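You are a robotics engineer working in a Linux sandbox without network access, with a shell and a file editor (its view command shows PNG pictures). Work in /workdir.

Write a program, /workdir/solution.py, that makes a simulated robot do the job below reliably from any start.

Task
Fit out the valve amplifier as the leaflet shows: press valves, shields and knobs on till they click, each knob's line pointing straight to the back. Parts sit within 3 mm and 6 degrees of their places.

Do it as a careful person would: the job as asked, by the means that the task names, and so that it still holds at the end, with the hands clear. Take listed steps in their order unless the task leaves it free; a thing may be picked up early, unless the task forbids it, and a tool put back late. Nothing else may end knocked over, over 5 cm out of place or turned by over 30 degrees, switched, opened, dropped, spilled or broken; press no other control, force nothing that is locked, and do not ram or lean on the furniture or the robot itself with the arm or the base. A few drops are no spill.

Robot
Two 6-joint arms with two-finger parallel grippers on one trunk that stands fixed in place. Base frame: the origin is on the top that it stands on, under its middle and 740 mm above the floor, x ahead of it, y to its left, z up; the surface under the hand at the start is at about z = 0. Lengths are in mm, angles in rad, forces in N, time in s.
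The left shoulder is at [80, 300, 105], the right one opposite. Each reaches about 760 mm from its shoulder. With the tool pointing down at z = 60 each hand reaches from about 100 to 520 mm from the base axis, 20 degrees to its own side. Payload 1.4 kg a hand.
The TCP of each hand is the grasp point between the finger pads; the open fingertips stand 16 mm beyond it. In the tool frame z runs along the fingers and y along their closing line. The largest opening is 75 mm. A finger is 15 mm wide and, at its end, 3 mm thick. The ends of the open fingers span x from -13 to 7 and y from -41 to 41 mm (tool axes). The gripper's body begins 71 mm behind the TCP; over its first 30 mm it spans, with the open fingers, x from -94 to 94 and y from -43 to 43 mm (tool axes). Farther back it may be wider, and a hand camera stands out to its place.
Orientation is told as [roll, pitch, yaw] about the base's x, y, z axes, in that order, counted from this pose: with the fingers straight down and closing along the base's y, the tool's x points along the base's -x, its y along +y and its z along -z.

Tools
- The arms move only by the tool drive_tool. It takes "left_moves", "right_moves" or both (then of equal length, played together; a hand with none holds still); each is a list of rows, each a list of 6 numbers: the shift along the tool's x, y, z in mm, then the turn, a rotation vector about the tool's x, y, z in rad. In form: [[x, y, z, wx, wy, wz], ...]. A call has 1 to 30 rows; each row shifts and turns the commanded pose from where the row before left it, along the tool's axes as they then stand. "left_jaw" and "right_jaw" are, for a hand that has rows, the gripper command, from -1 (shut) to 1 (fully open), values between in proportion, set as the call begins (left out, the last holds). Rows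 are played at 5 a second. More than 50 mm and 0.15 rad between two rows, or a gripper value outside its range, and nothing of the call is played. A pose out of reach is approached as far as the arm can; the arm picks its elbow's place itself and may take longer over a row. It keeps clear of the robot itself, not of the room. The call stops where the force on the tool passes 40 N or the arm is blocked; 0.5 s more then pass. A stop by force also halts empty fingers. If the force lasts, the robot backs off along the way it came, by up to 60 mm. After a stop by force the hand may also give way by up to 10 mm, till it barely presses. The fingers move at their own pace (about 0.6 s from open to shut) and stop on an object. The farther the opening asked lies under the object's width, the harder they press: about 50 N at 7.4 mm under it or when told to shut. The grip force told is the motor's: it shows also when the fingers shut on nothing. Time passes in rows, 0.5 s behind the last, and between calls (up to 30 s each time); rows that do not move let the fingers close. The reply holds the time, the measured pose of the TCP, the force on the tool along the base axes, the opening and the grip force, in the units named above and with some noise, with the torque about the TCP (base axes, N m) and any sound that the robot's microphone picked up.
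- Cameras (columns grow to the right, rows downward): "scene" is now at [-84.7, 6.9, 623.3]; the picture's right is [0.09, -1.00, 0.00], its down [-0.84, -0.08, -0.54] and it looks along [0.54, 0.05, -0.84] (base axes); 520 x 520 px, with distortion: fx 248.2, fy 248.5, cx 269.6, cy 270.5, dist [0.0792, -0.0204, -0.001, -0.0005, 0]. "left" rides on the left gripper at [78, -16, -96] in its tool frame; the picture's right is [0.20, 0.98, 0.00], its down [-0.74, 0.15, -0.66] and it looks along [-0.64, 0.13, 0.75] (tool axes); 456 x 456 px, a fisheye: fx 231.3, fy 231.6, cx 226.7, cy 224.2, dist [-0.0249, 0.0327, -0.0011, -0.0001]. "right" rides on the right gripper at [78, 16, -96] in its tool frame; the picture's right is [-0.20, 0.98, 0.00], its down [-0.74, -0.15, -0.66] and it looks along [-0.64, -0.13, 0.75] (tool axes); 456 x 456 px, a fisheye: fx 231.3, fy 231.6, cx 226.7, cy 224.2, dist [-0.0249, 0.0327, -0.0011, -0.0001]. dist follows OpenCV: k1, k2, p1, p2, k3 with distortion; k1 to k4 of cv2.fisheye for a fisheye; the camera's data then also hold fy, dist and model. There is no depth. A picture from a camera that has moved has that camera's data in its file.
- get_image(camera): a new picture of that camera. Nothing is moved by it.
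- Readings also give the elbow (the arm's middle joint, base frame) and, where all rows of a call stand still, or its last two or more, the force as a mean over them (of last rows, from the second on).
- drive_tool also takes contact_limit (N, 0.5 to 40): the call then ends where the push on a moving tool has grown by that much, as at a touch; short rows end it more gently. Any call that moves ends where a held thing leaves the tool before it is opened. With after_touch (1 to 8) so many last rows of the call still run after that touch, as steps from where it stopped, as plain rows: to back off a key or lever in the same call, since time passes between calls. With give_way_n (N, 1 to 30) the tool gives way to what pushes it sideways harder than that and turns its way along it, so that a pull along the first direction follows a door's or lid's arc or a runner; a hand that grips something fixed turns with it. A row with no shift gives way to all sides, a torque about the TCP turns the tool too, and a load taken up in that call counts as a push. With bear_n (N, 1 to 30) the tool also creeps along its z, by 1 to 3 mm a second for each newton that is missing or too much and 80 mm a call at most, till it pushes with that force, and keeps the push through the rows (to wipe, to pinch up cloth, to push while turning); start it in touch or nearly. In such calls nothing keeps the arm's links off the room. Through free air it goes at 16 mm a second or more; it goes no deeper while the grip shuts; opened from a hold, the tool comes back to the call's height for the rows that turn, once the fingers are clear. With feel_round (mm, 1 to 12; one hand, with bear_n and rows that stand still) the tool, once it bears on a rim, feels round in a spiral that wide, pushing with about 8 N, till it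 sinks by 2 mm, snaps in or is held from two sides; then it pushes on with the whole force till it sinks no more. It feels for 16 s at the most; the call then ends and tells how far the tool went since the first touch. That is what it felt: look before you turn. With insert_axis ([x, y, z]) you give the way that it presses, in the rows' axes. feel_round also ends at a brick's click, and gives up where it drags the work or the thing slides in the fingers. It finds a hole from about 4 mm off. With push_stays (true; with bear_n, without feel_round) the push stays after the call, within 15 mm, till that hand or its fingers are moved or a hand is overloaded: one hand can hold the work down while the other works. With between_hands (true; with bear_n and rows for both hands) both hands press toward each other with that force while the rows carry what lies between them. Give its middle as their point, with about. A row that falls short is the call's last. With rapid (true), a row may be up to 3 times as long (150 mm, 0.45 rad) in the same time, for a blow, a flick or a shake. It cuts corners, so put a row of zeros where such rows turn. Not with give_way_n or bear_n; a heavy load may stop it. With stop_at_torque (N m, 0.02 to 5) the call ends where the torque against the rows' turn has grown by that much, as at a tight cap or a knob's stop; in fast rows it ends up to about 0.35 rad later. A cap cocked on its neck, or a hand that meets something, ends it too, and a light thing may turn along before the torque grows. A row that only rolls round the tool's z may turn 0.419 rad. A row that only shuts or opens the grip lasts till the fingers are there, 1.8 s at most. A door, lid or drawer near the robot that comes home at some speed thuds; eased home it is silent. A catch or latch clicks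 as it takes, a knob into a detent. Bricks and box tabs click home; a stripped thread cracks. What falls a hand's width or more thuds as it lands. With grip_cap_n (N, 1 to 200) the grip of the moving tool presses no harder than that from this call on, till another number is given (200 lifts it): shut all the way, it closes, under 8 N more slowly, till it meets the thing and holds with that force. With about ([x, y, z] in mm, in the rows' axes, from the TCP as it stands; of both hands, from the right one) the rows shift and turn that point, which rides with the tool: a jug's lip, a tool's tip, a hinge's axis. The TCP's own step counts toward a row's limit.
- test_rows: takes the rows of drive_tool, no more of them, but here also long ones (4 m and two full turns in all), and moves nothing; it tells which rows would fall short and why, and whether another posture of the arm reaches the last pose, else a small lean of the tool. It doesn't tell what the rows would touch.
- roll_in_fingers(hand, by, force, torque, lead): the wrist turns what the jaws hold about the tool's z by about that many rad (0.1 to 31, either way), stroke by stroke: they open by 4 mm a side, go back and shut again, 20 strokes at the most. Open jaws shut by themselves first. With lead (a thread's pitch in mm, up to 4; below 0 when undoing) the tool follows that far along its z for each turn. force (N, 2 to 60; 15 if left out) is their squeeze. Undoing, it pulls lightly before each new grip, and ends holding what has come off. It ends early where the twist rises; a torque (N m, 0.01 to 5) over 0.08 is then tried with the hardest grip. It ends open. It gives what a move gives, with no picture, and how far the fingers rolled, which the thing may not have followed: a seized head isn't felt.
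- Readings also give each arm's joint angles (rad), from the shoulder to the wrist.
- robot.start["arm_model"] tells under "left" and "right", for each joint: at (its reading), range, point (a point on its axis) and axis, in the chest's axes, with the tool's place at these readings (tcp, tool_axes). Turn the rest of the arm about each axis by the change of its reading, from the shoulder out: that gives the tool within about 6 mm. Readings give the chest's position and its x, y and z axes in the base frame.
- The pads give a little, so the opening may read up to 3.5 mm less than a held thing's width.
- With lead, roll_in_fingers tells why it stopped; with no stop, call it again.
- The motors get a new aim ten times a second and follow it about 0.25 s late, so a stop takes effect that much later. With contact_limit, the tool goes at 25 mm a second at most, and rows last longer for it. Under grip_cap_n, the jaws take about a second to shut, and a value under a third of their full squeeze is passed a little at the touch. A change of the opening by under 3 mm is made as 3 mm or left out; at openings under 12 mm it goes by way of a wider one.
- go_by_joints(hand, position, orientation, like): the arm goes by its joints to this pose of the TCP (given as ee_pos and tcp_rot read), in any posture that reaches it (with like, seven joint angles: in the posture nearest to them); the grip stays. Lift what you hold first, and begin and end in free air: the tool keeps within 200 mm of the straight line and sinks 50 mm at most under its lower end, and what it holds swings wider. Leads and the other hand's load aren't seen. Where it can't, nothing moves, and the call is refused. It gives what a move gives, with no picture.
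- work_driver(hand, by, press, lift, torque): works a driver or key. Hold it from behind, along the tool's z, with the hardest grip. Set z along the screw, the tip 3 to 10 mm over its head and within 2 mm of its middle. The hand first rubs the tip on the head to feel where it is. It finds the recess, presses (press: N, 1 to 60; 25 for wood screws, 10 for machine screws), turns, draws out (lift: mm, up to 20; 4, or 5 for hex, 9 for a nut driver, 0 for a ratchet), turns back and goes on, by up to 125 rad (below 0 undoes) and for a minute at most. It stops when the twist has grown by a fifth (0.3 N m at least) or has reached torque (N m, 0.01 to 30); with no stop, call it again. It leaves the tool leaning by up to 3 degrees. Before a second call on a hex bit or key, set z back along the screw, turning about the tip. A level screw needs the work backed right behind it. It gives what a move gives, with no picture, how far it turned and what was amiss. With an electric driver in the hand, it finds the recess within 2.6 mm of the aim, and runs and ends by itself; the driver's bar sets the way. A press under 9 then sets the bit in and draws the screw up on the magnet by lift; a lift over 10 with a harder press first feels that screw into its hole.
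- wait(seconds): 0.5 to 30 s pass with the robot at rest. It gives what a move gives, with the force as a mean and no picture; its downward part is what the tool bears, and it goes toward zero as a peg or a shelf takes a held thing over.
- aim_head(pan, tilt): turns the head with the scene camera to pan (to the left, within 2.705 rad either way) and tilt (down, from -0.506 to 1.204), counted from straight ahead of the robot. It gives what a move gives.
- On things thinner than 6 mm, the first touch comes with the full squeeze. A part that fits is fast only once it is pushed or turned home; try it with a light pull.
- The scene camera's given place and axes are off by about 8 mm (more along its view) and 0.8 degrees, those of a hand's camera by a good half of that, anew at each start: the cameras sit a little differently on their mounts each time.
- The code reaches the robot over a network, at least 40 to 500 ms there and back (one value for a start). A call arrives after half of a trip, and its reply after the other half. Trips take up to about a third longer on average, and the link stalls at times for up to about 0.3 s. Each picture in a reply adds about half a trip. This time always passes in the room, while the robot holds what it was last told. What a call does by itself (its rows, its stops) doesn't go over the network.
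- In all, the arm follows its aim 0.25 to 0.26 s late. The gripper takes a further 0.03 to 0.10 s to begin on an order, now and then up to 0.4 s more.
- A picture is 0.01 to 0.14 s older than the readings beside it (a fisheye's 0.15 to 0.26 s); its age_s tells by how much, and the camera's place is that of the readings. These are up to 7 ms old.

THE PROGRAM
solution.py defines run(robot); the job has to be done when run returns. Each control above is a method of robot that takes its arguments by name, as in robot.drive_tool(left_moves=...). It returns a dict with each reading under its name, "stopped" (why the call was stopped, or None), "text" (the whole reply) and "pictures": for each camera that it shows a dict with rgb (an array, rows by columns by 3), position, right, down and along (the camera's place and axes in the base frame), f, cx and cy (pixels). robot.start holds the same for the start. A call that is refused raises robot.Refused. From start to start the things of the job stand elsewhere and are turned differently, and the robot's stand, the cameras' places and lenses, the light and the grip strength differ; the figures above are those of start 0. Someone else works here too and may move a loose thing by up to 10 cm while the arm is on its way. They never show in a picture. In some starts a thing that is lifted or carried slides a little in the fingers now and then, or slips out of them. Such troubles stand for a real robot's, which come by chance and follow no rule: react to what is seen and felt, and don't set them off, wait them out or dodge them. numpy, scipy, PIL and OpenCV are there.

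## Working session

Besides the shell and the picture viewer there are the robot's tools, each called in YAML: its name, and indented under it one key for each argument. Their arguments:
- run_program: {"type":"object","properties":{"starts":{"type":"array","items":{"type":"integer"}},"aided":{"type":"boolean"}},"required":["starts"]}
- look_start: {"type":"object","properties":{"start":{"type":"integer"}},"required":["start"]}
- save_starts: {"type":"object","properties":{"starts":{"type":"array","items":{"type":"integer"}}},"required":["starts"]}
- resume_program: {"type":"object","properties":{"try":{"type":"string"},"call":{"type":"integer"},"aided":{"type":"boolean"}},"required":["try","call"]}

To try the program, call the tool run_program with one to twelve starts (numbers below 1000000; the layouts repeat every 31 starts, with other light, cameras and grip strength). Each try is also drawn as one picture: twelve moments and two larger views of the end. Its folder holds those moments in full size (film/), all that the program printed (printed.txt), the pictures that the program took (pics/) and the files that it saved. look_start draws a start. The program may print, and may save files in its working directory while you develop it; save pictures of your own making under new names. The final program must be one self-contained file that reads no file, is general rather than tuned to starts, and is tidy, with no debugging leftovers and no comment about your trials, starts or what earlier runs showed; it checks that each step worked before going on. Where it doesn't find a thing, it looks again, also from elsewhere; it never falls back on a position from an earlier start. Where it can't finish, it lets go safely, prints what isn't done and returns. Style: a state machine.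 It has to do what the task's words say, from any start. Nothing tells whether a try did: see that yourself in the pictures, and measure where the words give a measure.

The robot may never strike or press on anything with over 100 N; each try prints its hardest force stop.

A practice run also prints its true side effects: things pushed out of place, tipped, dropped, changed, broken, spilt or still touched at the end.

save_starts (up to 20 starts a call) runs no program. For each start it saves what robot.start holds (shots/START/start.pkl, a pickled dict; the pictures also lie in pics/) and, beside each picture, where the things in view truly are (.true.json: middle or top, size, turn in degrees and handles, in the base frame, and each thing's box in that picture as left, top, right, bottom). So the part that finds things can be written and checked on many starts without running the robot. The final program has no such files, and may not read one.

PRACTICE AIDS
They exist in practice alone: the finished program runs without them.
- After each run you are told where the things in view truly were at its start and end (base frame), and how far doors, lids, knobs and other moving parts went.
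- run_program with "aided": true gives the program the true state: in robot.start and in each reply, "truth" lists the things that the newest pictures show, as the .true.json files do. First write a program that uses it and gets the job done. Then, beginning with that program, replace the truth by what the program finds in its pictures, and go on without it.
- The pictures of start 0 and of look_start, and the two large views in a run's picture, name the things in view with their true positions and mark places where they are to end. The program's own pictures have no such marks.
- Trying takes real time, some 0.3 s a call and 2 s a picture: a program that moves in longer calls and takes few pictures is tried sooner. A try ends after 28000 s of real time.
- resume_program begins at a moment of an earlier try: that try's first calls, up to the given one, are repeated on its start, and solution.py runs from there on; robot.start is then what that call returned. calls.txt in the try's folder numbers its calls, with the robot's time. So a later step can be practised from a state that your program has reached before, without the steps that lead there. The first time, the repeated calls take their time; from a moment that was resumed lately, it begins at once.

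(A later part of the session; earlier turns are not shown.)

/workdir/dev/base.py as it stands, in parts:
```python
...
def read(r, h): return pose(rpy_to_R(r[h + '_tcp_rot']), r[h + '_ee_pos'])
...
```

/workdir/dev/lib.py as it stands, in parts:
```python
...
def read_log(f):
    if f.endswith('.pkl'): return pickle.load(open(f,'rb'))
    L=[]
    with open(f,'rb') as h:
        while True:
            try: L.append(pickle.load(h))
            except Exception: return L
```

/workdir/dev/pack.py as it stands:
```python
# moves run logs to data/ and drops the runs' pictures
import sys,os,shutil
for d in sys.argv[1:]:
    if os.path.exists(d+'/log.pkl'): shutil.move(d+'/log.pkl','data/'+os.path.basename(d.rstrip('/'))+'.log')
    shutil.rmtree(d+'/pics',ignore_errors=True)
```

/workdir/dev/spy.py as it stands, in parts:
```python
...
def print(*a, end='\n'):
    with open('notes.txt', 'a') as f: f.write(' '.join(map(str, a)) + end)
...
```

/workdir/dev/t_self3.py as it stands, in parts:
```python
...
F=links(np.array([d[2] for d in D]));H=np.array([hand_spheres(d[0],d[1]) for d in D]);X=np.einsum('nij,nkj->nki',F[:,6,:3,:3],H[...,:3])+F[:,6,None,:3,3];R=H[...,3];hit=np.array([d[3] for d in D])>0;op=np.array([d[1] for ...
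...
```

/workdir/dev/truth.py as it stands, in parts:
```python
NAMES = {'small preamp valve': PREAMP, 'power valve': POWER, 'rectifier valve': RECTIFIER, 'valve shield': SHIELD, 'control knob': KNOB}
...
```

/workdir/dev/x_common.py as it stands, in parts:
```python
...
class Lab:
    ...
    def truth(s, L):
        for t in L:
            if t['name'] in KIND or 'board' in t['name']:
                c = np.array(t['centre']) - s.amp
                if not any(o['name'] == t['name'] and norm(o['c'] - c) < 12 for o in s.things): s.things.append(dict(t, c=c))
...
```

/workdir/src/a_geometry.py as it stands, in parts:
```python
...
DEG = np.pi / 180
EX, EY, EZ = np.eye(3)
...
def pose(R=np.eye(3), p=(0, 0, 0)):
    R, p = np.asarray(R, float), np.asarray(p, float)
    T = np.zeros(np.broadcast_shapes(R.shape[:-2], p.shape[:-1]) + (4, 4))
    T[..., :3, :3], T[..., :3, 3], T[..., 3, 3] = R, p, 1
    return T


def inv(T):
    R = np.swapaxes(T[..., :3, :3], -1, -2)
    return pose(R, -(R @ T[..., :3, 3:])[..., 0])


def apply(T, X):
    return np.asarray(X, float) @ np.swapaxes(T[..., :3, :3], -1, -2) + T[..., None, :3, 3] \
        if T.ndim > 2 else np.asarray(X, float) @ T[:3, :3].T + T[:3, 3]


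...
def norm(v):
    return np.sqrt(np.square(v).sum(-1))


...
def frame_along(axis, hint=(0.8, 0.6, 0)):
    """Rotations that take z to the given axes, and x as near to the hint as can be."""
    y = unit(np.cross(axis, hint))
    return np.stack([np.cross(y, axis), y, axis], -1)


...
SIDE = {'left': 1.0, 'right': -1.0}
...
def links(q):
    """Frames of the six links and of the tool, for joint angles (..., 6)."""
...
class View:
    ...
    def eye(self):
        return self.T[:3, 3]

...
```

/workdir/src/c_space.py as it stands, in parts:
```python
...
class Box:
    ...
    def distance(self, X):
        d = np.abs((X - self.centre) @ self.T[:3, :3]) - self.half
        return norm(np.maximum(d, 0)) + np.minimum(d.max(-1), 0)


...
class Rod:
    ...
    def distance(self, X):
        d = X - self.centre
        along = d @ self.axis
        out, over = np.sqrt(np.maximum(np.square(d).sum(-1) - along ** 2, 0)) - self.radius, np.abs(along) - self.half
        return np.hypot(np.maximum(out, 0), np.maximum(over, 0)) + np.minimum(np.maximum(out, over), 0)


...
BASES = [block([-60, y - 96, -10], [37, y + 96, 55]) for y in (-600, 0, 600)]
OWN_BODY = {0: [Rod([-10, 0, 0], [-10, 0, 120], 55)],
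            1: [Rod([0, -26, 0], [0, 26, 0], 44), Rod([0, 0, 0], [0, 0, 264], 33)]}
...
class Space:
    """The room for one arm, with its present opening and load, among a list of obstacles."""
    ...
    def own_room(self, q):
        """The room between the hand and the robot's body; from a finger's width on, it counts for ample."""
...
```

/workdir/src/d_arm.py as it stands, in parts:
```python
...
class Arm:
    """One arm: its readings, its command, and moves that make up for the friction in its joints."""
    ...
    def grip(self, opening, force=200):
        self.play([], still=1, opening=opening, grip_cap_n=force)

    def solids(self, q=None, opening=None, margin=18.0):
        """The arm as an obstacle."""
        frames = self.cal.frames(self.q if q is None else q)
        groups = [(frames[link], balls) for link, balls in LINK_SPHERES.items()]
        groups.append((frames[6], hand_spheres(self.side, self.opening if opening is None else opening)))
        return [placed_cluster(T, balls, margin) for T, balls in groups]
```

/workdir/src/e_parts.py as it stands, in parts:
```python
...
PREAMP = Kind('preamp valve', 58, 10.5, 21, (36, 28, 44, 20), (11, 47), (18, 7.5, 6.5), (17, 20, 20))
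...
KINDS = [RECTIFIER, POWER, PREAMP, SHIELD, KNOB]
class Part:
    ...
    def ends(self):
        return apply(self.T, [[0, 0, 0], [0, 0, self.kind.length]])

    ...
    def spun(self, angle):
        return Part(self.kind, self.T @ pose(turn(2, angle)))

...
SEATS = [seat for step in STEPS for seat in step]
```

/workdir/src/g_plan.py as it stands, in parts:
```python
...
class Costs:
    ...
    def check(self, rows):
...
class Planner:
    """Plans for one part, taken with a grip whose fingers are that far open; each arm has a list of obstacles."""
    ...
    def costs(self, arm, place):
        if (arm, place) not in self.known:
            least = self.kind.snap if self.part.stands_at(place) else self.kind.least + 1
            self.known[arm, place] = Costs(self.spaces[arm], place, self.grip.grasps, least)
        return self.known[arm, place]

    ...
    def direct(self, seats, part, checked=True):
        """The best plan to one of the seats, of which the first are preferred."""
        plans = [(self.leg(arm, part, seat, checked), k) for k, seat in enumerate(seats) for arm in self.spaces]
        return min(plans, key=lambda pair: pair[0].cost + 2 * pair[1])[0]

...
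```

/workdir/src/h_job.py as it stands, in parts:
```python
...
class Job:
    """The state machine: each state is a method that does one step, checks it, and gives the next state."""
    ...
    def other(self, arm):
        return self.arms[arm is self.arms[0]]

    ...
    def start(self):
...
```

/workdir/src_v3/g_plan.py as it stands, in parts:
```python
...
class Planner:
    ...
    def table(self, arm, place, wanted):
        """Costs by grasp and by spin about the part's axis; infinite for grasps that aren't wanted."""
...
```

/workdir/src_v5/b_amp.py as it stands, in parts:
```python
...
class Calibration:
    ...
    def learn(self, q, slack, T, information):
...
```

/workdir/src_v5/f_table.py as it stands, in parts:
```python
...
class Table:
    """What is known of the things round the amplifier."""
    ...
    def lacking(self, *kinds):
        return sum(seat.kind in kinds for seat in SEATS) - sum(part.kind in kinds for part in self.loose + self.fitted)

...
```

```bash
cd /workdir; cat dev/lib.py | head -30; cat > /tmp/q.py <<'E'
exec(open('dev/lib.py').read())
class A: pass
for side,q,op in [(-1,[-0.37,-0.47,0.9,1.22,-0.08,-0.64],34),(1,[-0.77,0.05,0.73,1.16,0.25,-0.07],34),(1,[-0.81, 0.07, 0.73, 1.16, 0.29, -0.14],34),(-1,[1.37,0.79,-0.5,0.93,0.33,-0.88],41),(1,[-0.4,0.11,0.75,1.13,-0.19,0.41],34),(-1,[1.29, -0.72, 1.15, 0.23, -0.82, 0.56],28),(-1,[1.31, -0.65, 1.05, 0.68, -1.06, 1.05],28),(-1,[0.82, -0.61, 1.07, 0.14, -0.25, 0.16],28),(-1,[0.94, -0.59, 1.05, 0.09, 0.05, -0.06],28)]:
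    a=A();a.side=side;a.opening=op;s=Space(a,[]);q=np.array([q]);F=links(q)[0]
    X=apply(F[6],s.hand[:,:3]);r=s.hand[:,3]
    g=[min(b.distance(X)-r) for b in BASES]
    o=[[round(min(sol.distance(apply(inv(F[l]),X))-r),1) for sol in S] for l,S in OWN_BODY.items()]
    print(side,q[0],'tcp',F[6,:3,3].round(),'z',F[6,:3,2].round(2),'room',s.own_room(q).round(1),np.round(g,1),o,'lowest',(X[:,2]-r).min().round(1))
E
python3 /tmp/q.py; grep -v '^  !!' runs/032_start181/notes.txt | cut -c1-420 | sed -n 3,70p
```

```text
import glob,pickle,sys,json,time
for f in sorted(glob.glob('/workdir/src/[a-x]_*.py')): exec(compile(open(f).read(),f,'exec'))
np.set_printoptions(precision=2,suppress=True,linewidth=200)
def shape_net(which):
    w,first,D=(48,24,((1,1),(2,2),(4,1),(1,2),(2,1),(1,1))) if which=='wide' else (32,16,((1,1),(2,2),(4,1),(2,1)))
    B=[(9*w,w),(w,w)];globals().update(BLOCK=B,DILATIONS=D,LAYERS=[(108,first),(4*first,w),*B,(4*w,w),*B*(len(D)+1),(w,14)])
def load_net(name):
    flat=np.load(f'/workdir/data/{name}.npy');o=[];i=0;shape_net('wide' if len(flat)>1e5 else 'narrow')
    for a,b in LAYERS: o.append(flat[i:i+(a+1)*b].reshape(a+1,b));i+=(a+1)*b
    globals()['WEIGHTS']=o
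def read_log(f):
    if f.endswith('.pkl'): return pickle.load(open(f,'rb'))
    L=[]
    with open(f,'rb') as h:
        while True:
            try: L.append(pickle.load(h))
            except Exception: return L
-1 [-0.37 -0.47  0.9   1.22 -0.08 -0.64] tcp [ 74. -71.  59.] z [-0.1  -0.05 -0.99] room [6.3] [403.3  25.1 518.3] [[np.float64(28.9)], [np.float64(10.3), np.float64(21.5)]] lowest 41.5
1 [-0.77  0.05  0.73  1.16  0.25 -0.07] tcp [115. -59.  35.] z [-0.08  0.42 -0.9 ] room [3.] [348.5  55.9 547.1] [[np.float64(29.2)], [np.float64(13.7), np.float64(7.0)]] lowest 12.6
1 [-0.81  0.07  0.73  1.16  0.29 -0.14] tcp [115. -60.  33.] z [-0.04  0.46 -0.89] room [5.2] [345.5  54.4 548.2] [[np.float64(28.4)], [np.float64(12.5), np.float64(9.2)]] lowest 10.3
-1 [ 1.37  0.79 -0.5   0.93  0.33 -0.88] tcp [ 82. 510.  41.] z [-0.25  0.38 -0.89] room [4.7] [896.5 310.    8.7] [[np.float64(365.4)], [np.float64(343.9), np.float64(226.9)]] lowest 23.7
1 [-0.4   0.11  0.75  1.13 -0.19  0.41] tcp [105. -60.  18.] z [-0.44 -0.02 -0.9 ] room [5.3] [369.4  45.6 505.1] [[np.float64(26.5)], [np.float64(9.3), np.float64(10.5)]] lowest -5.6
-1 [ 1.29 -0.72  1.15  0.23 -0.82  0.56] tcp [166. 194. 101.] z [ 0.85  0.32 -0.42] room [84.] [635.7  53.4 302.8] [[np.float64(107.0)], [np.float64(91.5), np.float64(103.5)]] lowest 49.8
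-1 [ 1.31 -0.65  1.05  0.68 -1.06  1.05] tcp [168. 140.  98.] z [ 0.9  -0.   -0.43] room [84.] [606.1  44.6 323.4] [[np.float64(94.9)], [np.float64(76.0), np.float64(95.9)]] lowest 48.7
-1 [ 0.82 -0.61  1.07  0.14 -0.25  0.16] tcp [220. 186.  97.] z [ 0.73  0.42 -0.55] room [84.] [620.8  56.6 334.1] [[np.float64(99.8)], [np.float64(81.0), np.float64(104.0)]] lowest 63.9
-1 [ 0.94 -0.59  1.05  0.09  0.05 -0.06] tcp [173. 247. 106.] z [ 0.46  0.72 -0.52] room [84.] [629.7  58.2 272. ] [[np.float64(103.2)], [np.float64(84.5), np.float64(105.2)]] lowest 69.3
#44 t373 rectif [42, 359, 54] [-0.3 1.9 -1.5] t0/0 l5@15 seat (shift 4 line_up) | al [-0.2 -0.9 1.5] t1/1 RETRY | al [-0.3 -0.4 1.6] t1/1 SNAP 23 => [0.0 0.0 0.0] t0/0
#68 t528 power  [44, 232, 52] [1.9 -0.7 -1.5] t0/0 r8@15 seat (shift 4 line_up) | al [-0.2 1.9 1.8] t2/2 SNAP 23 => [0.0 0.0 0.0] t0/1
#84 t654 power  [45, 296, 52] [2.6 0.6 -1.5] t0/0 l6@15 seat (shift 6 line_up) | al [0.4 -1.7 0.8] t2/0 RETRY | al [-0.1 -0.0 2.0] t1/2
 RETRY | al [-1.1 -1.1 2.5] t1/3 RETRY | al [-0.0 -2.8 2.4] t1/0 SNAP 19 => [0.0 0.0 0.0] t0/0
#156 t1119 preamp [-26, 234, 38] [2.1 0.6 -1.0] t0/0 l7@30 seat | al [1.1 -0.7 1.5] t1/1 SNAP 17 => [0.0 0.0 0.0] t0/1
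#170 t1222 preamp [-26, 296, 38] [1.8 1.0 -1.0] t0/0 l6@23 seat (shift 4 line_up) | al [1.5 0.9 0.8] t1/4 RETRY | al [-0.0 0.3 1.1] t1/3 SNAP 21 => [-1.0 0.0 0.0] t0/2
#195 t1348 preamp [-106, 386, 11] [-0.7 2.3 0.5] t90/91 l30@52 rest90 toRest PUT [-0.7 0.5 -1.0] t90/91
#206 t1430 preamp [120, 298, 10] [0.2 1.8 0.5] t90/91 l30@-90 rest90 toRest PUT [1.4 -0.3 -0.1] t90/91
#215 t1487 preamp [140, 292, 10] [0.6 2.0 0.5] t90/91 l31@90 rest90 toRest PUT [1.3 3.6 -0.2] t90/91
#224 t1542 preamp [142, 346, 10] [2.2 2.4 0.5] t90/91 l31@-90 rest90 toRest PUT [0.8 -0.9 -0.5] t90/89
#233 t1592 preamp [121, 351, 10] [0.7 2.2 0.5] t90/89 l33@-90 rest90 toRest PUT [0.7 -1.3 -0.4] t90/89
#242 t1652 preamp [124, 312, 10] [1.5 2.0 0.5] t90/89 l37@-105 rest90 toRest PUT [0.6 0.7 0.4] t90/89
#251 t1703 preamp [130, 357, 10] [2.0 0.9 0.5] t90/89 l37@98 rest90 toRest PUT [1.2 3.4 0.4] t90/89
#260 t1757 preamp [111, 319, 10] [1.3 1.3 0.5] t90/89 l35@-98 rest90 toRest PUT [-1.4 0.3 -1.5] t90/91
#269 t1808 preamp [118, 352, 10] [-0.9 2.0 0.5] t90/91 l36@90 rest90 toRest PUT [1.7 4.0 0.5] t90/91
#278 t1860 preamp [119, 333, 10] [1.7 1.7 0.5] t90/91 l37@-90 rest90 toRest PUT [3.1 1.7 0.6] t90/91
#287 t1915 preamp [148, 359, 10] [-0.0 2.1 0.5] t90/91 l38@52 seat (shift 5 line_up) | al [-0.7 0.3 1.0] t1/3 SNAP 20 => [-1.0 -1.0 0.0] t0/3
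#308 t2052 shield [198, -239, 14] [2.4 -1.8 -0.0] t90/90 r32@68 seat | al [0.6 0.9 2.3] t1/1 f(0.3,1.4,5.4) rub1:1.9 LEFT
#326 t2208 shield [1, 55, 91] [0.9 0.5 2.7] t0/0 r9@15 seat SNAP 23 => [0.0 0.0 0.0] t0/0
#339 t2313 shield [16, -206, 23] [-0.6 0.2 -0.0] t90/90 r30@-90 rest90 toRest PUT [1.5 1.4 -1.6] t90/90
#350 t2388 shield [16, -379, 23] [-0.9 0.2 -0.0] t90/90 r21@52 seat | al [0.6 0.1 1.8] t2/2 f(0.4,-0.2,2.7) rub0:2.7 SNAP 18 => [0.0 0.0 0.0] t0/0
#367 t2517 shield [158, -143, 14] [0.4 1.7 -0.0] t90/90 r24@60 seat | al [0.7 0.6 2.2] t3/3 f(0.8,-0.2,3.1) rub0:3.1 SNAP 19 => [0.0 0.0 0.0] t0/0
#383 t2639 knob [-69, -372, 18] [0.1 -0.4 -0.0] t0/0 y1 r7@7 seat | al [-0.5 0.2 0.7] t2/2 y1 SNAP 19 => [0.0 0.0 0.0] t0/0 y0
#397 t2742 knob [-117, -367, 9] [0.5 1.2 -0.1] t13/0 y0 r7@7 seat | al [-0.2 -0.3 -0.1] t2/10 y-2 RETRY | al [-0.4 -0.6 0.2] t2/6 y-2 SNAP 26 => [0.0 0.0 0.0] t0/0 y-2
#425 t2888 knob [-17, -281, 18] [0.1 -0.4 -0.0] t0/0 y-1 r7@15 seat | al [0.9 -1.2 -0.0] t3/2 y1 RETRY | al [1.2 -1.2 -0.1] t2/7 y5 RETRY | al [0.0 -0.2 0.7] t2/9 y7 RETRY | al [-0.7 -0.1 1.1] t2/8 y7 SNAP 30 => [0.0 0.0 0.0] t0/0 y7
#473 t3130 knob [-30, -226, 18] [-0.2 -0.2 0.0] t0/0 y-0 r6@7 seat | al [0.1 -1.1 -0.7] t3/3 y-1 SNAP 19 => [0.0 0.0 0.0] t0/0 y-1A knob's line does not point to the back.

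REVIEW t=3246 ['[0.0 0.0 0.0] t0/0 y0', '[0.0 0.0 0.0] t0/0 y-2', '[0.0 0.0 0.0] t0/0 y-1']

#495 t3274 knob [-60, -35, 67] [-0.3 -0.3 1.2] t3/0 y0 r7@7 seat HEARD(pop lift #498) | al [0.5 -1.4 0.4] t1/3 y1 SNAP 19 => [0.0 0.0 0.0] t0/0 y1
REVIEW t=3396 ['[0.0 0.0 0.0] t0/0 y0', '[0.0 0.0 0.0] t0/0 y-2', '[0.0 0.0 0.0] t0/0 y-1', '[0.0 0.0 0.0] t0/0 y1']
All valves, shields and knobs are fitted.
calls 1464 pictures 513 minutes 43 cpu 291
```

```bash
cd /workdir; python3 dev/pack.py runs/032_start* ; ls data/032*; cat > dev/t_log.py <<'E'
import os;os.environ['OPENBLAS_NUM_THREADS']='1'
exec(open('dev/lib.py').read()); exec(open('dev/truth.py').read())
class R:
    def __init__(s,st): s.start=st
st=pickle.load(open(f'shots/0/start.pkl','rb'))
def from_log(L,n,seed=0):
    """a job with the loose parts as known at picture n"""
    e=L[n];amp=e['amp'];j=Job(R(st));j.table=Table(pose(p=amp));j.arms=[Arm(j.robot,j.ear,h,pose(p=amp)) for h in SIDE];j.rng=np.random.default_rng(seed)
    for a in j.arms: a.q=a.rest
    j.table.boards={s:pose(p=[0,295*s,0]) for s in(-1,1)};j.searches=9;j.reviewed=True
    j.table.loose=[Part(KINDS[k],T) for k,T in e['loose']]
    for k in KINDS:
        for s in [s for s in SEATS if s.kind is k][:j.table.lacking(k)]: j.table.fitted.append(s)
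    return j
phi=lambda g:int(round(np.arctan2(-g[2,0],-g[2,2])/DEG))
E
cat > /tmp/q.py <<'E'
exec(open('dev/t_log.py').read())
L=read_log('data/032_start181.log')
for n in (206,215,224,233,242,287):
    j=from_log(L,n);part=[p for p in j.table.loose if p.kind is PREAMP][0];print(n,part.centre,part.axis,[s.ends[0] for s in j.table.fitted if s.kind is PREAMP])
    obstacles = {arm: j.table.solids(part) + j.other(arm).solids(j.other(arm).rest, 75) for arm in j.arms}
    seats=[s for s in SEATS if s.kind is PREAMP and s not in j.table.fitted]
    out=[]
    for sp in range(0,10,2):
        p=Part(PREAMP,pose(frame_along(part.axis,-EZ),part.ends[0])).spun(sp*DEG)
        pl=Planner(j.table,obstacles,p,PREAMP.across,34,j.rng).direct(seats,p);out.append(f'{pl.cost:.0f}@{phi(pl.grasp)}')
    print(out)
E
python3 /tmp/q.py; tail -2 data/net3.log
```

```text
data/032_start155.log
data/032_start156.log
data/032_start157.log
data/032_start158.log
data/032_start162.log
data/032_start164.log
data/032_start165.log
data/032_start172.log
data/032_start178.log
data/032_start179.log
data/032_start181.log
data/032_start184.log
206 [120.23 297.79  10.5 ] [-0.08  1.    0.  ] [array([  0., -55.,  55.]), array([ 0.,  0., 55.])]
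['22@52', '23@52', '24@52', '24@52', '23@52']
215 [139.62 292.    10.5 ] [ 0.01  1.   -0.  ] [array([  0., -55.,  55.]), array([ 0.,  0., 55.])]
['22@52', '23@52', '24@52', '24@52', '23@52']
224 [142.22 346.42  10.5 ] [ 0.01  1.   -0.  ] [array([  0., -55.,  55.]), array([ 0.,  0., 55.])]
['22@52', '23@52', '24@52', '24@52', '23@52']
233 [120.74 351.18  10.5 ] [ 0.04  1.   -0.  ] [array([  0., -55.,  55.]), array([ 0.,  0., 55.])]
['22@52', '23@52', '24@52', '24@52', '23@52']
242 [124.47 312.04  10.5 ] [0.32 0.95 0.  ] [array([  0., -55.,  55.]), array([ 0.,  0., 55.])]
['22@52', '23@52', '24@52', '24@52', '23@52']
287 [147.95 359.13  10.5 ] [-0.42  0.91 -0.  ] [array([  0., -55.,  55.]), array([ 0.,  0., 55.])]
['22@52', '23@52', '24@52', '24@52', '23@52']
18000 3753s ce 0.277 err 1.52 pooled [1.19 1.82 1.31 1.84]
20000 3980s ce 0.260 err 1.45 pooled [1.13 1.69 1.22 1.73]
```

```bash
cd /workdir; python3 - <<'E'
s=open('dev/t_log.py').read()
s=s.replace("""    for k in KINDS:
        for s in [s for s in SEATS if s.kind is k][:j.table.lacking(k)]: j.table.fitted.append(s)
""","""    T=[t for e in L[max(n-40,0):n] for t in e['truth'] if t['name'] in NAMES]
    j.table.fitted=[s for s in SEATS if any(NAMES[t['name']] is s.kind and norm(t['centre']-amp-s.centre)<4 for t in T)]
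""").replace("exec(open('dev/truth.py').read())","exec(open('dev/truth.py').read());exec(open('dev/names.py').read())")
open('dev/t_log.py','w').write(s)
E
python3 /tmp/q.py; grep -n "class Calibration" -A60 src/b_amp.py
```

```text
206 [120.23 297.79  10.5 ] [-0.08  1.    0.  ] [array([  0., -55.,  55.]), array([ 0.,  0., 55.])]
['22@52', '23@52', '24@52', '24@52', '23@52']
215 [139.62 292.    10.5 ] [ 0.01  1.   -0.  ] [array([  0., -55.,  55.]), array([ 0.,  0., 55.])]
['22@52', '23@52', '24@52', '24@52', '23@52']
224 [142.22 346.42  10.5 ] [ 0.01  1.   -0.  ] [array([  0., -55.,  55.]), array([ 0.,  0., 55.])]
['22@52', '23@52', '24@52', '24@52', '23@52']
233 [120.74 351.18  10.5 ] [ 0.04  1.   -0.  ] [array([  0., -55.,  55.]), array([ 0.,  0., 55.])]
['22@52', '23@52', '24@52', '24@52', '23@52']
242 [124.47 312.04  10.5 ] [0.32 0.95 0.  ] [array([  0., -55.,  55.]), array([ 0.,  0., 55.])]
['22@52', '23@52', '24@52', '24@52', '23@52']
287 [147.95 359.13  10.5 ] [-0.42  0.91 -0.  ] [array([  0., -55.,  55.]), array([ 0.,  0., 55.])]
['22@52', '23@52', '24@52', '24@52', '23@52']
155:class Calibration:
156-    """Where an arm's hand truly is for given readings; learnt from pictures of the print.
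157-
158-    Its values: joint offsets, sag per unit of gravity torque, backlash, camera mount and the pose of the base."""
159-    MEAN = np.concatenate([np.zeros(6), np.array([0, 0.04, 0.04, 0.24, 0.6, 0.16]) * DEG,
160-                           np.array([0.17, 0.03, 0.03, 0.03, 0.07, 0.07]) * DEG, np.zeros(12)])
161-    SPREAD = np.concatenate([np.array([0.8, 0.8, 0.8, 2.5, 1.2, 1.5]) * DEG, np.array([0.01, 0.03, 0.04, 0.1, 0.15, 0.1]) * DEG,
162-                             np.full(6, 0.02 * DEG), [0.5 * DEG] * 3, [4.0] * 3, [0.8 * DEG] * 2, [3 * DEG, 15, 15, 3]])
163-    NOISE = np.diag(np.square([0.08 * DEG] * 3 + [0.3] * 3))
164-
165-    def __init__(self, side, base):
166-        self.nominal_mount, self.nominal_base = camera_mount(side), base
167-        self.values, self.covariance = self.MEAN.copy(), np.diag(self.SPREAD ** 2)
168-        self.samples = []
169-
170-    @property
171-    def mount(self):
172-        return nudged(self.nominal_mount, self.values[18:24])
173-
174-    @property
175-    def base(self):
176-        return nudged(self.nominal_base, self.values[24:])
177-
178-    def joint_error(self, q, slack):
179-        v = self.values
180-        return v[:6] + v[6:12] * gravity_torque(links(q)) - v[12:18] * slack
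181-
182-    def frames(self, q, slack=0.0):
183-        return self.base @ links(q + self.joint_error(q, slack))
184-
185-    def readings_for(self, T, slack=0.0):
186-        true = solve_joints(inv(self.base) @ T)
187-        return true - self.joint_error(true - self.joint_error(true, slack), slack)
188-
189-    def camera(self, q, slack):
190-        """The camera's pose, and how it turns and shifts, in its own axes, with each of the values."""
191-        frames = self.frames(q, slack)
192-        T, base, torque = frames[6] @ self.mount, self.base, gravity_torque(links(q))
193-        by_joints = np.roll(jacobian(frames, T[:3, 3]), 3, 0)
194-        by_base = np.block([[base[:3, :3], np.zeros((3, 3))],
195-                            [np.cross(base[:3, :3].T, T[:3, 3] - base[:3, 3]).T, base[:3, :3]]])
196-        own = np.kron(np.eye(2), T[:3, :3].T)
197-        return T, np.hstack([own @ by_joints, own @ by_joints * torque, -own @ by_joints * slack, np.eye(6), own @ by_base])
198-
199-    def learn(self, q, slack, T, information):
200-        weight = np.linalg.inv(np.linalg.inv(information + 1e-4 * np.eye(6)) + self.NOISE)
201-        self.samples = self.samples[:20] + self.samples[20:][-40:] + [(q, slack, T, weight)]
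202-        for _ in range(3 if len(self.samples) < 8 else 1):
203-            normal, pull = np.diag(self.SPREAD ** -2), (self.MEAN - self.values) / self.SPREAD ** 2
204-            for k, (q, slack, T, weight) in enumerate(self.samples):
205-                model, slope = self.camera(q, slack)
206-                gap = inv(model) @ T
207-                error = np.concatenate([rotvec(gap[:3, :3]), gap[:3, 3]])
208-                if 5 < len(self.samples) != k + 1:
209-                    weight = weight / (1 + error @ weight @ error / 30)
210-                normal, pull = normal + slope.T @ weight @ slope, pull + slope.T @ weight @ error
211-            self.covariance = np.linalg.inv(normal)
212-            self.values = self.values + self.covariance @ pull
```

```bash
cd /workdir; python3 - <<'E'
s=open('dev/t_log.py').read()
s=s.replace("    return j\n","""    for a in j.arms:
        E=[e for e in L[:n] if e['cam']==a.name and e['patches']>=8 and not e['pushing']]
        for e in E[:14]+E[14:][-14:]: a.cal.learn(e['q'],np.zeros(6),e['T'],np.linalg.inv(a.cal.NOISE*9))
    return j
""")
open('dev/t_log.py','w').write(s)
E
cat > /tmp/q.py <<'E'
exec(open('dev/t_log.py').read())
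L=read_log('data/032_start181.log')
for n in (206,215,224,233,242,287):
    j=from_log(L,n);part=[p for p in j.table.loose if p.kind is PREAMP][0];print(n,part.centre,part.axis,j.arms[0].cal.values[:6]/DEG)
    obstacles = {arm: j.table.solids(part) + j.other(arm).solids(j.other(arm).rest, 75) for arm in j.arms}
    seats=[s for s in SEATS if s.kind is PREAMP and s not in j.table.fitted]
    out=[]
    for sp in range(0,10,1):
        p=Part(PREAMP,pose(frame_along(part.axis,-EZ),part.ends[0])).spun(sp*DEG)
        P=Planner(j.table,obstacles,p,PREAMP.across,34,j.rng);pl=P.direct(seats,p);out.append(f'{pl.cost:.0f}@{phi(pl.grasp)}')
    print(out)
    a=j.arms[0];s=P.costs(a,p);e=P.costs(a,seats[0]);s.check(slice(None));e.check(slice(None))
    for g in range(len(P.grip.grasps)):
        if P.grip.fitting[g] and s.values[g].min()<np.inf and e.values[g].min()<np.inf: print('   ',phi(P.grip.grasps[g,0]),P.grip.grasps[g,0,:3,3],s.values[g].min(),(s.values[g]<np.inf).sum(),e.values[g].min(),(e.values[g]<np.inf).sum())
E
python3 /tmp/q.py
```

```text
206 [120.23 297.79  10.5 ] [-0.08  1.    0.  ] [ 0.03  0.13  0.26  2.14 -1.76 -1.3 ]
['25@52', '29@52', 'inf@-180', 'inf@-180', 'inf@-180', 'inf@-180', 'inf@-180', 'inf@-180', 'inf@-180', '29@52']
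    52 [-6.59  0.   37.27] 12.643428 1 12.451194 3
    52 [-6.59  0.   29.27] 12.643621 1 12.452408 2
    52 [-6.59  0.   45.27] 12.643238 1 10.200968 4
215 [139.62 292.    10.5 ] [ 0.01  1.   -0.  ] [ 0.03  0.13  0.26  2.14 -1.76 -1.3 ]
['25@52', '30@52', 'inf@-180', 'inf@-180', 'inf@-180', 'inf@-180', 'inf@-180', 'inf@-180', 'inf@-180', '30@52']
    52 [-6.59  0.   37.27] 12.792262 1 12.451194 3
    52 [-6.59  0.   29.27] 12.781053 1 12.452408 2
    52 [-6.59  0.   45.27] 12.803495 1 10.200968 4
    52 [-6.59  0.   21.27] 12.769866 1 12.592681 2
224 [142.22 346.42  10.5 ] [ 0.01  1.   -0.  ] [ 0.03  0.13  0.26  2.14 -1.76 -1.3 ]
['25@52', '30@52', 'inf@-180', 'inf@-180', 'inf@-180', 'inf@-180', 'inf@-180', 'inf@-180', 'inf@-180', '30@52']
    52 [-6.59  0.   37.27] 12.712207 1 12.451194 3
    52 [-6.59  0.   29.27] 12.706017 1 12.452408 2
    52 [-6.59  0.   45.27] 12.718408 1 10.200968 4
    52 [-6.59  0.   21.27] 12.699837 1 12.592681 2
233 [120.74 351.18  10.5 ] [ 0.04  1.   -0.  ] [ 0.03  0.13  0.26  2.14 -1.76 -1.3 ]
['25@52', '29@52', 'inf@-180', 'inf@-180', 'inf@-180', 'inf@-180', 'inf@-180', 'inf@-180', 'inf@-180', '29@52']
    52 [-6.59  0.   37.27] 12.700163 1 12.451194 3
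    52 [-6.59  0.   29.27] 12.695993 1 12.452408 2
    52 [-6.59  0.   45.27] 12.704341 1 10.200968 4
    52 [-6.59  0.   21.27] 12.691831 1 12.592681 2
242 [124.47 312.04  10.5 ] [0.32 0.95 0.  ] [ 0.03  0.13  0.26  2.14 -1.76 -1.3 ]
['25@52', '29@52', 'inf@-180', 'inf@-180', 'inf@-180', 'inf@-180', 'inf@-180', 'inf@-180', 'inf@-180', '29@52']
    52 [-6.59  0.   37.27] 12.624051 1 12.451194 3
    52 [-6.59  0.   29.27] 12.624965 1 12.452408 2
    52 [-6.59  0.   45.27] 12.623142 1 10.200968 4
    52 [-6.59  0.   21.27] 12.625881 1 12.592681 2
287 [147.95 359.13  10.5 ] [-0.42  0.91 -0.  ] [ 0.03  0.13  0.26  2.14 -1.76 -1.3 ]
['25@52', '30@52', 'inf@-180', 'inf@-180', 'inf@-180', 'inf@-180', 'inf@-180', 'inf@-180', 'inf@-180', '30@52']
    52 [-6.59  0.   37.27] 12.733645 1 12.451194 3
    52 [-6.59  0.   29.27] 12.727058 1 12.452408 2
    52 [-6.59  0.   45.27] 12.74024 1 10.200968 4
    52 [-6.59  0.   21.27] 12.720479 1 12.592681 2
```

```bash
cd /workdir; cat dev/t_self3.py | head -60; ls data | grep -v '\.log'; cat > /tmp/q.py <<'E'
exec(open('dev/lib.py').read())
class A: pass
for side,q,op in [(-1,[-0.37,-0.47,0.9,1.22,-0.08,-0.64],34),(1,[-0.77,0.05,0.73,1.16,0.25,-0.07],34),(1,[-0.81, 0.07, 0.73, 1.16, 0.29, -0.14],34),(-1,[1.37,0.79,-0.5,0.93,0.33,-0.88],41),(1,[-0.4,0.11,0.75,1.13,-0.19,0.41],34)]:
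    a=A();a.side=side;a.opening=op;s=Space(a,[]);q=np.array([q]);F=links(q)[0]
    X=apply(F[6],s.hand[:,:3]);r=s.hand[:,3];print(q)
    for name,sol,T in [('base',b,np.eye(4)) for b in BASES]+[((l,i),sol,F[l]) for l,S in OWN_BODY.items() for i,sol in enumerate(S)]:
        Y=apply(inv(T),X);d=sol.distance(Y)-r;k=d.argmin()
        if d[k]<30: print('   ',name,d[k].round(1),s.hand[k],Y[k])
E
python3 /tmp/q.py
```

```text
exec(open('/workdir/dev/lib.py').read())
import re,collections
P=pickle.load(open('runs/030_start22/probes.pkl','rb'));D=[];C=collections.Counter()
for s,o,qs,t in P:
    m=re.search(r"\(row (\d+): ([^;]*)",t)
    if not m: C['free']+=1;D.append((s,o,qs[-1],0));continue
    k=int(m.group(1))-7;C[m.group(2)[:30],k>0]+=1
    if 'body' in m.group(2) and k>0: D.append((s,o,(qs[k]+qs[k-1])/2,1))
print(C);print(P[3][3][:400])
F=links(np.array([d[2] for d in D]));H=np.array([hand_spheres(d[0],d[1]) for d in D]);X=np.einsum('nij,nkj->nki',F[:,6,:3,:3],H[...,:3])+F[:,6,None,:3,3];R=H[...,3];hit=np.array([d[3] for d in D])>0;op=np.array([d[1] for d in D])
loc=lambda l:np.einsum('nij,nkj->nki',inv(F[:,l])[:,:3,:3],X)+inv(F[:,l])[:,None,:3,3]
X0,X1=loc(0),loc(1)
def g(p,full=False):
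    a=[block([-60,-p[1],-10],[p[0],p[1],p[2]]).distance(X)-R,Rod([p[3],0,0],[p[3],0,p[4]],p[5]).distance(X0)-R,Rod([0,-p[7],0],[0,p[7],0],p[6]).distance(X1)-R,Rod([0,0,0],[0,0,264],p[8]).distance(X1)-R]
    return np.array(a) if full else np.array(a).min(2)
p0=np.array([37,96,55,-10,120,55,44,26,33.]);G=g(p0);A=g(p0,True)
for k in range(4):
  for o in (30,50):
    m=hit&(G.argmin(0)==k)&(op==o)
    if m.any(): print(k,o,m.sum(),np.percentile(G[k,m],[0,5,25,50,75,95,100]).round(1),collections.Counter(map(lambda r:round(float(r),1),R[m,A[k][m].argmin(1)])).most_common(5))
print('free',np.percentile(G.min(0)[~hit],[0,5,25,50,75,100]) if (~hit).any() else '')
r=least_squares(lambda p:np.r_[np.where(hit,g(p[:9]).min(0)-p[9],(g(p[:9]).min(0)-p[9]).clip(max=0)),.03*(p-[*p0,7])],[*p0,7],loss='cauchy',f_scale=2);print(r.x.round(1),np.percentile(r.fun[:len(hit)][hit],[0,5,25,50,75,95,100]).round(1),np.bincount(g(r.x).argmin(0)[hit]))
018_start10.pkl
018_start13.pkl
019_start0.pkl
019_start1.pkl
019_start12.pkl
019_start17.pkl
019_start19.pkl
019_start2.pkl
019_start23.pkl
019_start26.pkl
019_start28.pkl
019_start4.pkl
019_start8.pkl
019_start9.pkl
020_start41.pkl
020_start44.pkl
found_start0.pkl
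found_start1.pkl
found_start10.pkl
found_start12.pkl
found_start13.pkl
found_start17.pkl
found_start19.pkl
found_start23.pkl
found_start26.pkl
found_start28.pkl
found_start4.pkl
found_start8.pkl
layouts.tab
lying0.tab
net0.npy
net00.npy
net1.npy
net1a.npy
net2.npy
net3.npy
t0.0015.npy
t0.004.npy
tmp.npy
[[-0.37 -0.47  0.9   1.22 -0.08 -0.64]]
    base 25.1 [ 3. 19. 14.  2.] [ 64.06 -54.02  44.75]
    (0, 0) 28.9 [-12.  32. -67.  16.] [ 89.78  -1.4  123.36]
    (1, 0) 10.3 [ -6.5  28.5 -43.   11.5] [ 56.32  -9.39 -34.01]
    (1, 1) 21.5 [  82.   17. -104.   21.] [ 35.96 -66.39  55.55]
[[-0.77  0.05  0.73  1.16  0.25 -0.07]]
    (0, 0) 29.2 [  82.  -17. -104.   21.] [ 82.66  -9.56 152.7 ]
    (1, 0) 13.7 [  82.  -17. -104.   21.] [60.2  -9.56 50.77]
    (1, 1) 7.0 [  82.  -17. -104.   21.] [60.2  -9.56 50.77]
[[-0.81  0.07  0.73  1.16  0.29 -0.14]]
    (0, 0) 28.4 [  82.  -17. -104.   21.] [ 84.49 -15.16 148.04]
    (1, 0) 12.5 [  82.  -17. -104.   21.] [ 61.32 -15.16  47.45]
    (1, 1) 9.2 [  82.  -17. -104.   21.] [ 61.32 -15.16  47.45]
[[ 1.37  0.79 -0.5   0.93  0.33 -0.88]]
    base 8.7 [-27.5  26.  -13.    5.5] [ 48.6  506.08  63.23]
[[-0.4   0.11  0.75  1.13 -0.19  0.41]]
    (0, 0) 26.5 [  82.  -17. -104.   21.] [ 84.87  22.24 141.22]
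    (1, 0) 9.3 [  82.  -17. -104.   21.] [60.5  22.24 43.13]
    (1, 1) 10.5 [  82.  -17. -104.   21.] [60.5  22.24 43.13]
```

```bash
cd /workdir; for s in 155 156 157 158 162 164 165 178 179 184; do echo == $s; grep -v '^  !!' runs/032_start$s/notes.txt | grep -v '^$' | grep -B1 -A1 'Setback\|SEARCH\|LEFT.*LEFT' | sed -e 's/=> \[[^]]*\] t[0-9/]*//' | cut -c1-230 ; done
```

```text
== 155
#258 t1905 knob [-30, -226, 18] [0.4 -0.1 0.0] t0/0 y-0 r7@7 seat | al [-0.7 -0.6 -0.4] t1/2 y1 SNAP 19  y2
#279 t2034 knob [-103, -331, 12] [0.8 -0.6 0.1] t98/98 y-131 r89@-120 rest98Setback in pick: the knob is not where it was
#288 t2102 knob [-103, -330, 12] [0.5 -0.5 0.1] t98/98 y-111 r88@-120 rest98 (shift 20 lift) toRest PUT [-3.9 -0.6 -0.4] t98/98 y-72
#301 t2189 knob [-31, -242, 20] [-0.4 -0.5 -0.9] t64/98 y-144 r12@45 rest40 toRest PUT [-0.0 7.4 2.4] t40/98 y-151
#314 t2283 knob [-30, -268, 19] [0.3 -2.6 -1.7] t75/98 y-70 r15@75 rest30Setback in pick: the knob is not where it was
#323 t2354 knob [-29, -267, 19] [0.6 -1.9 -1.6] t82/98 y-81 r14@75 rest30Setback in pick: the knob is not where it was
#332 t2430 knob [-29, -267, 19] [0.8 -2.2 -2.5] t83/98 y-83 r16@-68 rest40 toRest PUT [-10.0 -7.9 4.8] t40/0 y-9
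== 156
== 157
#153 t896 preamp [-61, 356, 20] [1.8 -0.7 0.5] t90/91 l38@68 rest90
Setback in pick: the left arm does not get that far
#157 t926 preamp [-62, 356, 20] [0.9 -0.8 0.5] t90/91 l37@68 rest90
Setback in pick: the left arm does not get that far
#161 t956 preamp [-62, 356, 20] [1.2 -1.2 0.5] t90/91 l39@90 rest90 (shift 7 lift) toRest (shift 6 put_down) PUT [0.9 -2.5 -0.9] t90/89
--
#212 t1261 shield [52, -367, 23] [1.3 -0.4 -0.0] t90/90 r86@98 rest90 toRest PUT [5.8 2.9 0.1] t90/90
#223 t1315 shield [58, -187, 14] [-1.1 0.5 -0.0] t90/90Setback in make_plan: no grasp reaches the shield
#225 t1327 shield [115, -231, 31] [-1.5 0.5 0.0] t0/0 r7@15 seat | al [0.3 0.2 1.4] t1/1 f(-0.6,-1.2,1.8) rub0:1.8 SNAP 19 
== 158
== 162
== 164
== 165
#48 t428 rectif [43, 356, 54] [1.2 -0.9 -1.5] t0/0 l6@15 seat (shift 4 line_up) | al [-0.2 -0.9 0.7] t1/1 SNAP 23 
#66 t564 power  [42, 294, 52] [0.0 -0.9 -1.5] t0/0 l8@23 seat (shift 4 line_up) | al [1.2 -1.9 2.6] t1/0 RETRY | al [0.5 0.1 2.7] t2/2 SNAP 23Setback in release: the left arm does not reach that far
Setback in recover: the left arm does not reach that far
#91 t730 power  [-88, 341, 21] [2.9 2.2 -0.9] t79/79 l24@60 seat (shift 5 line_up) | al [0.9 -0.2 3.2] t1/2 SNAP 21 
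--
#127 t969 preamp [-27, 355, 38] [0.9 -0.7 -1.0] t0/0 l6@15 seat (shift 6 line_up) | al [1.7 0.2 1.2] t1/3 RETRY | al [-0.6 0.1 2.4] t2/2 SNAP 17 
#150 t1095 preamp [-154, 352, 10] [0.3 -0.3 0.5] t90/91 l22@60 seatSetback in pick: the left hand does not get to its place
#155 t1134 preamp [-153, 353, 10] [1.0 0.6 0.5] t90/91 l18@60 seat (shift 4 line_up) | al [0.1 -0.3 0.4] t1/1 SNAP 17 
== 178
#137 t871 preamp [-139, 251, 10] [-2.1 1.4 0.5] t90/91 r29@112 rest90
Setback in pick: the right arm does not get that far
#141 t925 preamp [-139, 252, 11] [-2.0 1.8 0.5] t90/91 r33@112 rest90
Setback in pick: the right arm does not get that far
#145 t979 preamp [-139, 251, 10] [-1.7 1.3 0.5] t90/91 r28@112 rest90 (shift 7 lift) toRest PUT [0.6 -0.6 3.8] t90/91
== 179
#152 t923 preamp [127, 233, 10] [-0.3 2.6 0.5] t90/91 l15@60 seat (shift 6 line_up) | al [0.4 0.3 2.1] t2/3 SNAP 17 
#171 t1028 shield [63, -322, 23] [-0.5 -1.6 -0.0] t90/89 r22@-45 rest0Setback in pick: the right hand does not get to its place
#178 t1083 shield [67, -217, 23] [-0.3 -1.8 0.0] t90/89 r20@-52 rest0 toRest PUT [0.8 -3.4 -0.8] t1/0
== 184
#141 t834 preamp [-133, 299, 11] [-2.6 2.0 0.5] t90/89 l28@-112 rest90
Setback in pick: the left arm does not get that far
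#145 t865 preamp [-133, 299, 11] [-2.8 1.9 0.5] t90/89 l29@-112 rest90Setback in pick: the left hand does not get to its place
#150 t897 preamp [-133, 299, 10] [-3.4 2.1 0.5] t90/89 r41@128 rest90Setback in pick: the right hand does not get to its place
#155 t961 preamp [-132, 300, 10] [-2.0 2.5 0.5] t90/89 l30@-112 rest90
Setback in pick: the left arm does not get that far
#159 t989 preamp [-132, 299, 11] [-2.4 2.3 0.5] t90/89 l35@-112 rest90
Setback in pick: the left arm does not get that far
#163 t1019 preamp [-133, 299, 11] [-3.0 2.4 0.5] t90/89 l33@-112 rest90
Setback in pick: the left arm does not get that far
#167 t1052 preamp [-132, 299, 11] [-2.5 1.7 0.5] t90/89 l35@-112 rest90
Setback in pick: the left arm does not get that far
#171 t1087 preamp [-133, 299, 10] [-2.9 2.0 0.5] t90/89 l33@-112 rest90Setback in pick: the left hand does not get to its place
#176 t1134 preamp [-132, 300, 11] [-2.3 2.8 0.5] t90/89 l28@-112 rest90 toRest PUT [-3.5 1.8 -0.0] t90/89
```

```bash
cd /workdir; head -c 1500 runs/032_start184/calls.txt; ls runs/032_start184; cat dev/p_q.py; python3 dev/p_q.py data/032_start184.log 141 182
```

```text
1 0.1 s test_rows
2 4.5 s drive_tool
3 4.6 s test_rows
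4 9.0 s drive_tool
5 9.3 s test_rows
6 14.9 s drive_tool
7 14.9 s get_image
8 15.6 s test_rows
9 21.8 s drive_tool
10 23.0 s drive_tool
11 24.2 s drive_tool
12 24.3 s get_image
13 25.0 s test_rows
14 31.2 s drive_tool
15 36.0 s drive_tool
16 36.1 s get_image
17 36.5 s test_rows
18 42.3 s drive_tool
19 42.3 s get_image
20 42.7 s test_rows
21 47.3 s drive_tool
22 47.4 s get_image
23 47.7 s test_rows
24 53.0 s drive_tool
25 53.1 s get_image
26 53.4 s test_rows
27 57.6 s drive_tool
28 57.7 s get_image
29 58.0 s test_rows
30 64.2 s drive_tool
31 65.6 s drive_tool
32 65.7 s get_image
33 66.0 s test_rows
34 69.7 s drive_tool
35 69.8 s get_image
36 70.1 s test_rows
37 74.1 s drive_tool
38 74.1 s get_image
39 74.4 s test_rows
40 79.6 s drive_tool
41 79.7 s get_image
42 80.0 s test_rows
43 85.3 s drive_tool
44 85.4 s get_image
45 85.8 s test_rows
46 92.2 s drive_tool
47 94.0 s drive_tool
48 94.2 s test_rows
49 99.0 s drive_tool
50 99.0 s get_image
51 99.7 s test_rows
52 105.9 s drive_tool
53 108.3 s drive_tool
54 108.3 s get_image
55 108.9 s test_rows
56 115.1 s drive_tool
57 119.7 s drive_tool
58 119.8 s get_image
59 120.5 s test_rows
60 126.7 s drive_tool
61 127.9 s drive_tool
62 127.9 s get_image
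63 128.4 s test_rows
64 134.6 s drive_tool
65 137.2 s drive_tool
66 137.3 s get_image
67 137.6 s test_rows
68 143.6 s drive_tool
69 143.8 s get_image
70 144.1 s test_rows
71 148.5 s drive_tool
72 148.6 s get_image
73 148.8 s test_rows
7calls.txt
film
film.png
notes.txt
printed.txt
solution.py
exec(open('dev/lib.py').read())
f=open(sys.argv[1],'rb');a,b=map(int,sys.argv[2:4]);n=0
while n<b:
    try: r=pickle.load(f)
    except EOFError: break
    n+=1
    if n>=a: q=r['q'];print(n,r['tag'],r['cam'],round(r['time']),np.round(q,2).tolist(),'r',round(float(norm(links(q)[4,:2,3]))),r['patches'])
141 inspect left 834 [-1.48, -0.63, 0.86, 1.27, 0.47, -0.98] r 121 3
142 pick left 844 [-0.36, 0.11, 0.58, 1.32, -0.17, 0.46] r 245 18
143 inspect left 856 [-0.44, 0.02, 0.47, 1.27, -0.18, 0.53] r 255 9
144 inspect left 861 [-0.81, -0.1, 0.59, 1.33, 0.37, -1.15] r 220 0
145 inspect left 865 [-0.55, -0.57, 0.78, 1.32, 0.14, -0.56] r 132 6
146 pick left 872 [-0.32, 0.12, 0.58, 1.32, -0.19, 0.48] r 246 17
147 pick left 876 [-0.38, 0.12, 0.75, 1.14, -0.22, 0.43] r 225 12
148 inspect left 888 [-0.42, -0.07, 0.54, 1.29, -0.0, -0.03] r 233 12
149 inspect left 894 [-0.41, 0.06, 0.51, 1.34, -0.36, 1.49] r 250 0
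150 inspect left 897 [0.24, -0.29, 0.76, 1.29, -0.47, 1.3] r 176 0
151 pick right 919 [1.18, 0.94, -0.78, 1.18, 0.69, -1.36] r 502 0
152 pick right 925 [1.23, 0.94, -0.67, 0.99, 0.65, -1.26] r 509 0
153 inspect left 951 [0.44, 0.02, 0.72, 1.34, 0.02, -0.45] r 210 0
154 inspect left 958 [-0.95, -0.64, 0.83, 1.21, 0.28, -0.91] r 126 7
155 inspect left 961 [-0.49, -0.25, 0.68, 1.36, 0.33, -1.34] r 187 0
156 pick left 970 [-0.38, 0.08, 0.59, 1.31, -0.14, 0.39] r 242 17
157 inspect left 981 [-0.11, 0.08, 0.68, 1.21, -0.06, 0.06] r 232 0
158 inspect left 986 [-0.56, -0.15, 0.73, 1.34, 0.42, -1.41] r 192 0
159 inspect left 989 [-1.14, -0.33, 0.84, 1.28, 0.69, -1.18] r 161 3
160 pick left 998 [-0.43, 0.07, 0.59, 1.28, -0.12, 0.35] r 241 18
161 inspect left 1009 [-0.42, -0.08, 0.6, 1.29, -0.0, 0.38] r 223 14
162 inspect left 1014 [-0.82, -0.12, 0.65, 1.36, 0.46, -1.09] r 207 0
163 inspect left 1019 [0.19, -0.05, 0.73, 1.35, -0.07, -1.29] r 203 0
164 pick left 1026 [-0.35, 0.1, 0.59, 1.31, -0.17, 0.45] r 243 18
165 inspect left 1036 [-0.3, 0.11, 0.56, 1.2, -0.11, 0.04] r 256 9
166 inspect left 1041 [-1.11, -0.0, 0.65, 1.31, 0.43, -0.95] r 222 7
167 inspect left 1052 [0.27, -0.47, 0.85, 1.32, -0.57, 1.49] r 142 0
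168 pick left 1060 [-0.39, 0.08, 0.6, 1.28, -0.14, 0.38] r 242 13
169 inspect left 1071 [-0.52, 0.11, 0.5, 1.32, -0.08, 0.15] r 258 16
170 inspect left 1076 [-1.09, -0.16, 0.74, 1.19, 0.63, -1.15] r 201 4
171 inspect left 1087 [-0.21, -0.08, 0.66, 1.3, -0.51, 1.52] r 214 3
172 pick left 1099 [-1.02, 0.07, 0.66, 1.32, 0.25, -0.51] r 227 7
173 pick left 1103 [-0.97, 0.07, 0.82, 1.15, 0.28, -0.45] r 205 0
174 inspect left 1117 [-0.85, -0.14, 0.65, 1.14, -0.13, 0.49] r 220 0
175 inspect left 1122 [-1.3, -0.22, 0.69, 1.31, 0.46, -0.91] r 192 6
176 inspect left 1134 [-0.33, -0.39, 0.83, 1.27, -0.58, 1.84] r 157 4
177 pick left 1143 [-0.3, 0.14, 0.57, 1.33, -0.21, 0.52] r 248 14
178 pick left 1147 [-0.37, 0.14, 0.75, 1.15, -0.22, 0.47] r 225 13
179 lift left 1155 [-0.36, 0.14, 0.74, 1.14, -0.23, 0.47] r 226 12
180 lift left 1158 [-0.36, 0.09, 0.69, 1.26, -0.23, 0.47] r 227 12
181 put_down left 1164 [-0.4, 0.26, 0.39, 0.91, 0.43, 1.48] r 321 7
182 put_down left 1171 [-0.47, 0.24, 0.33, 0.99, 0.43, 1.41] r 322 6
```

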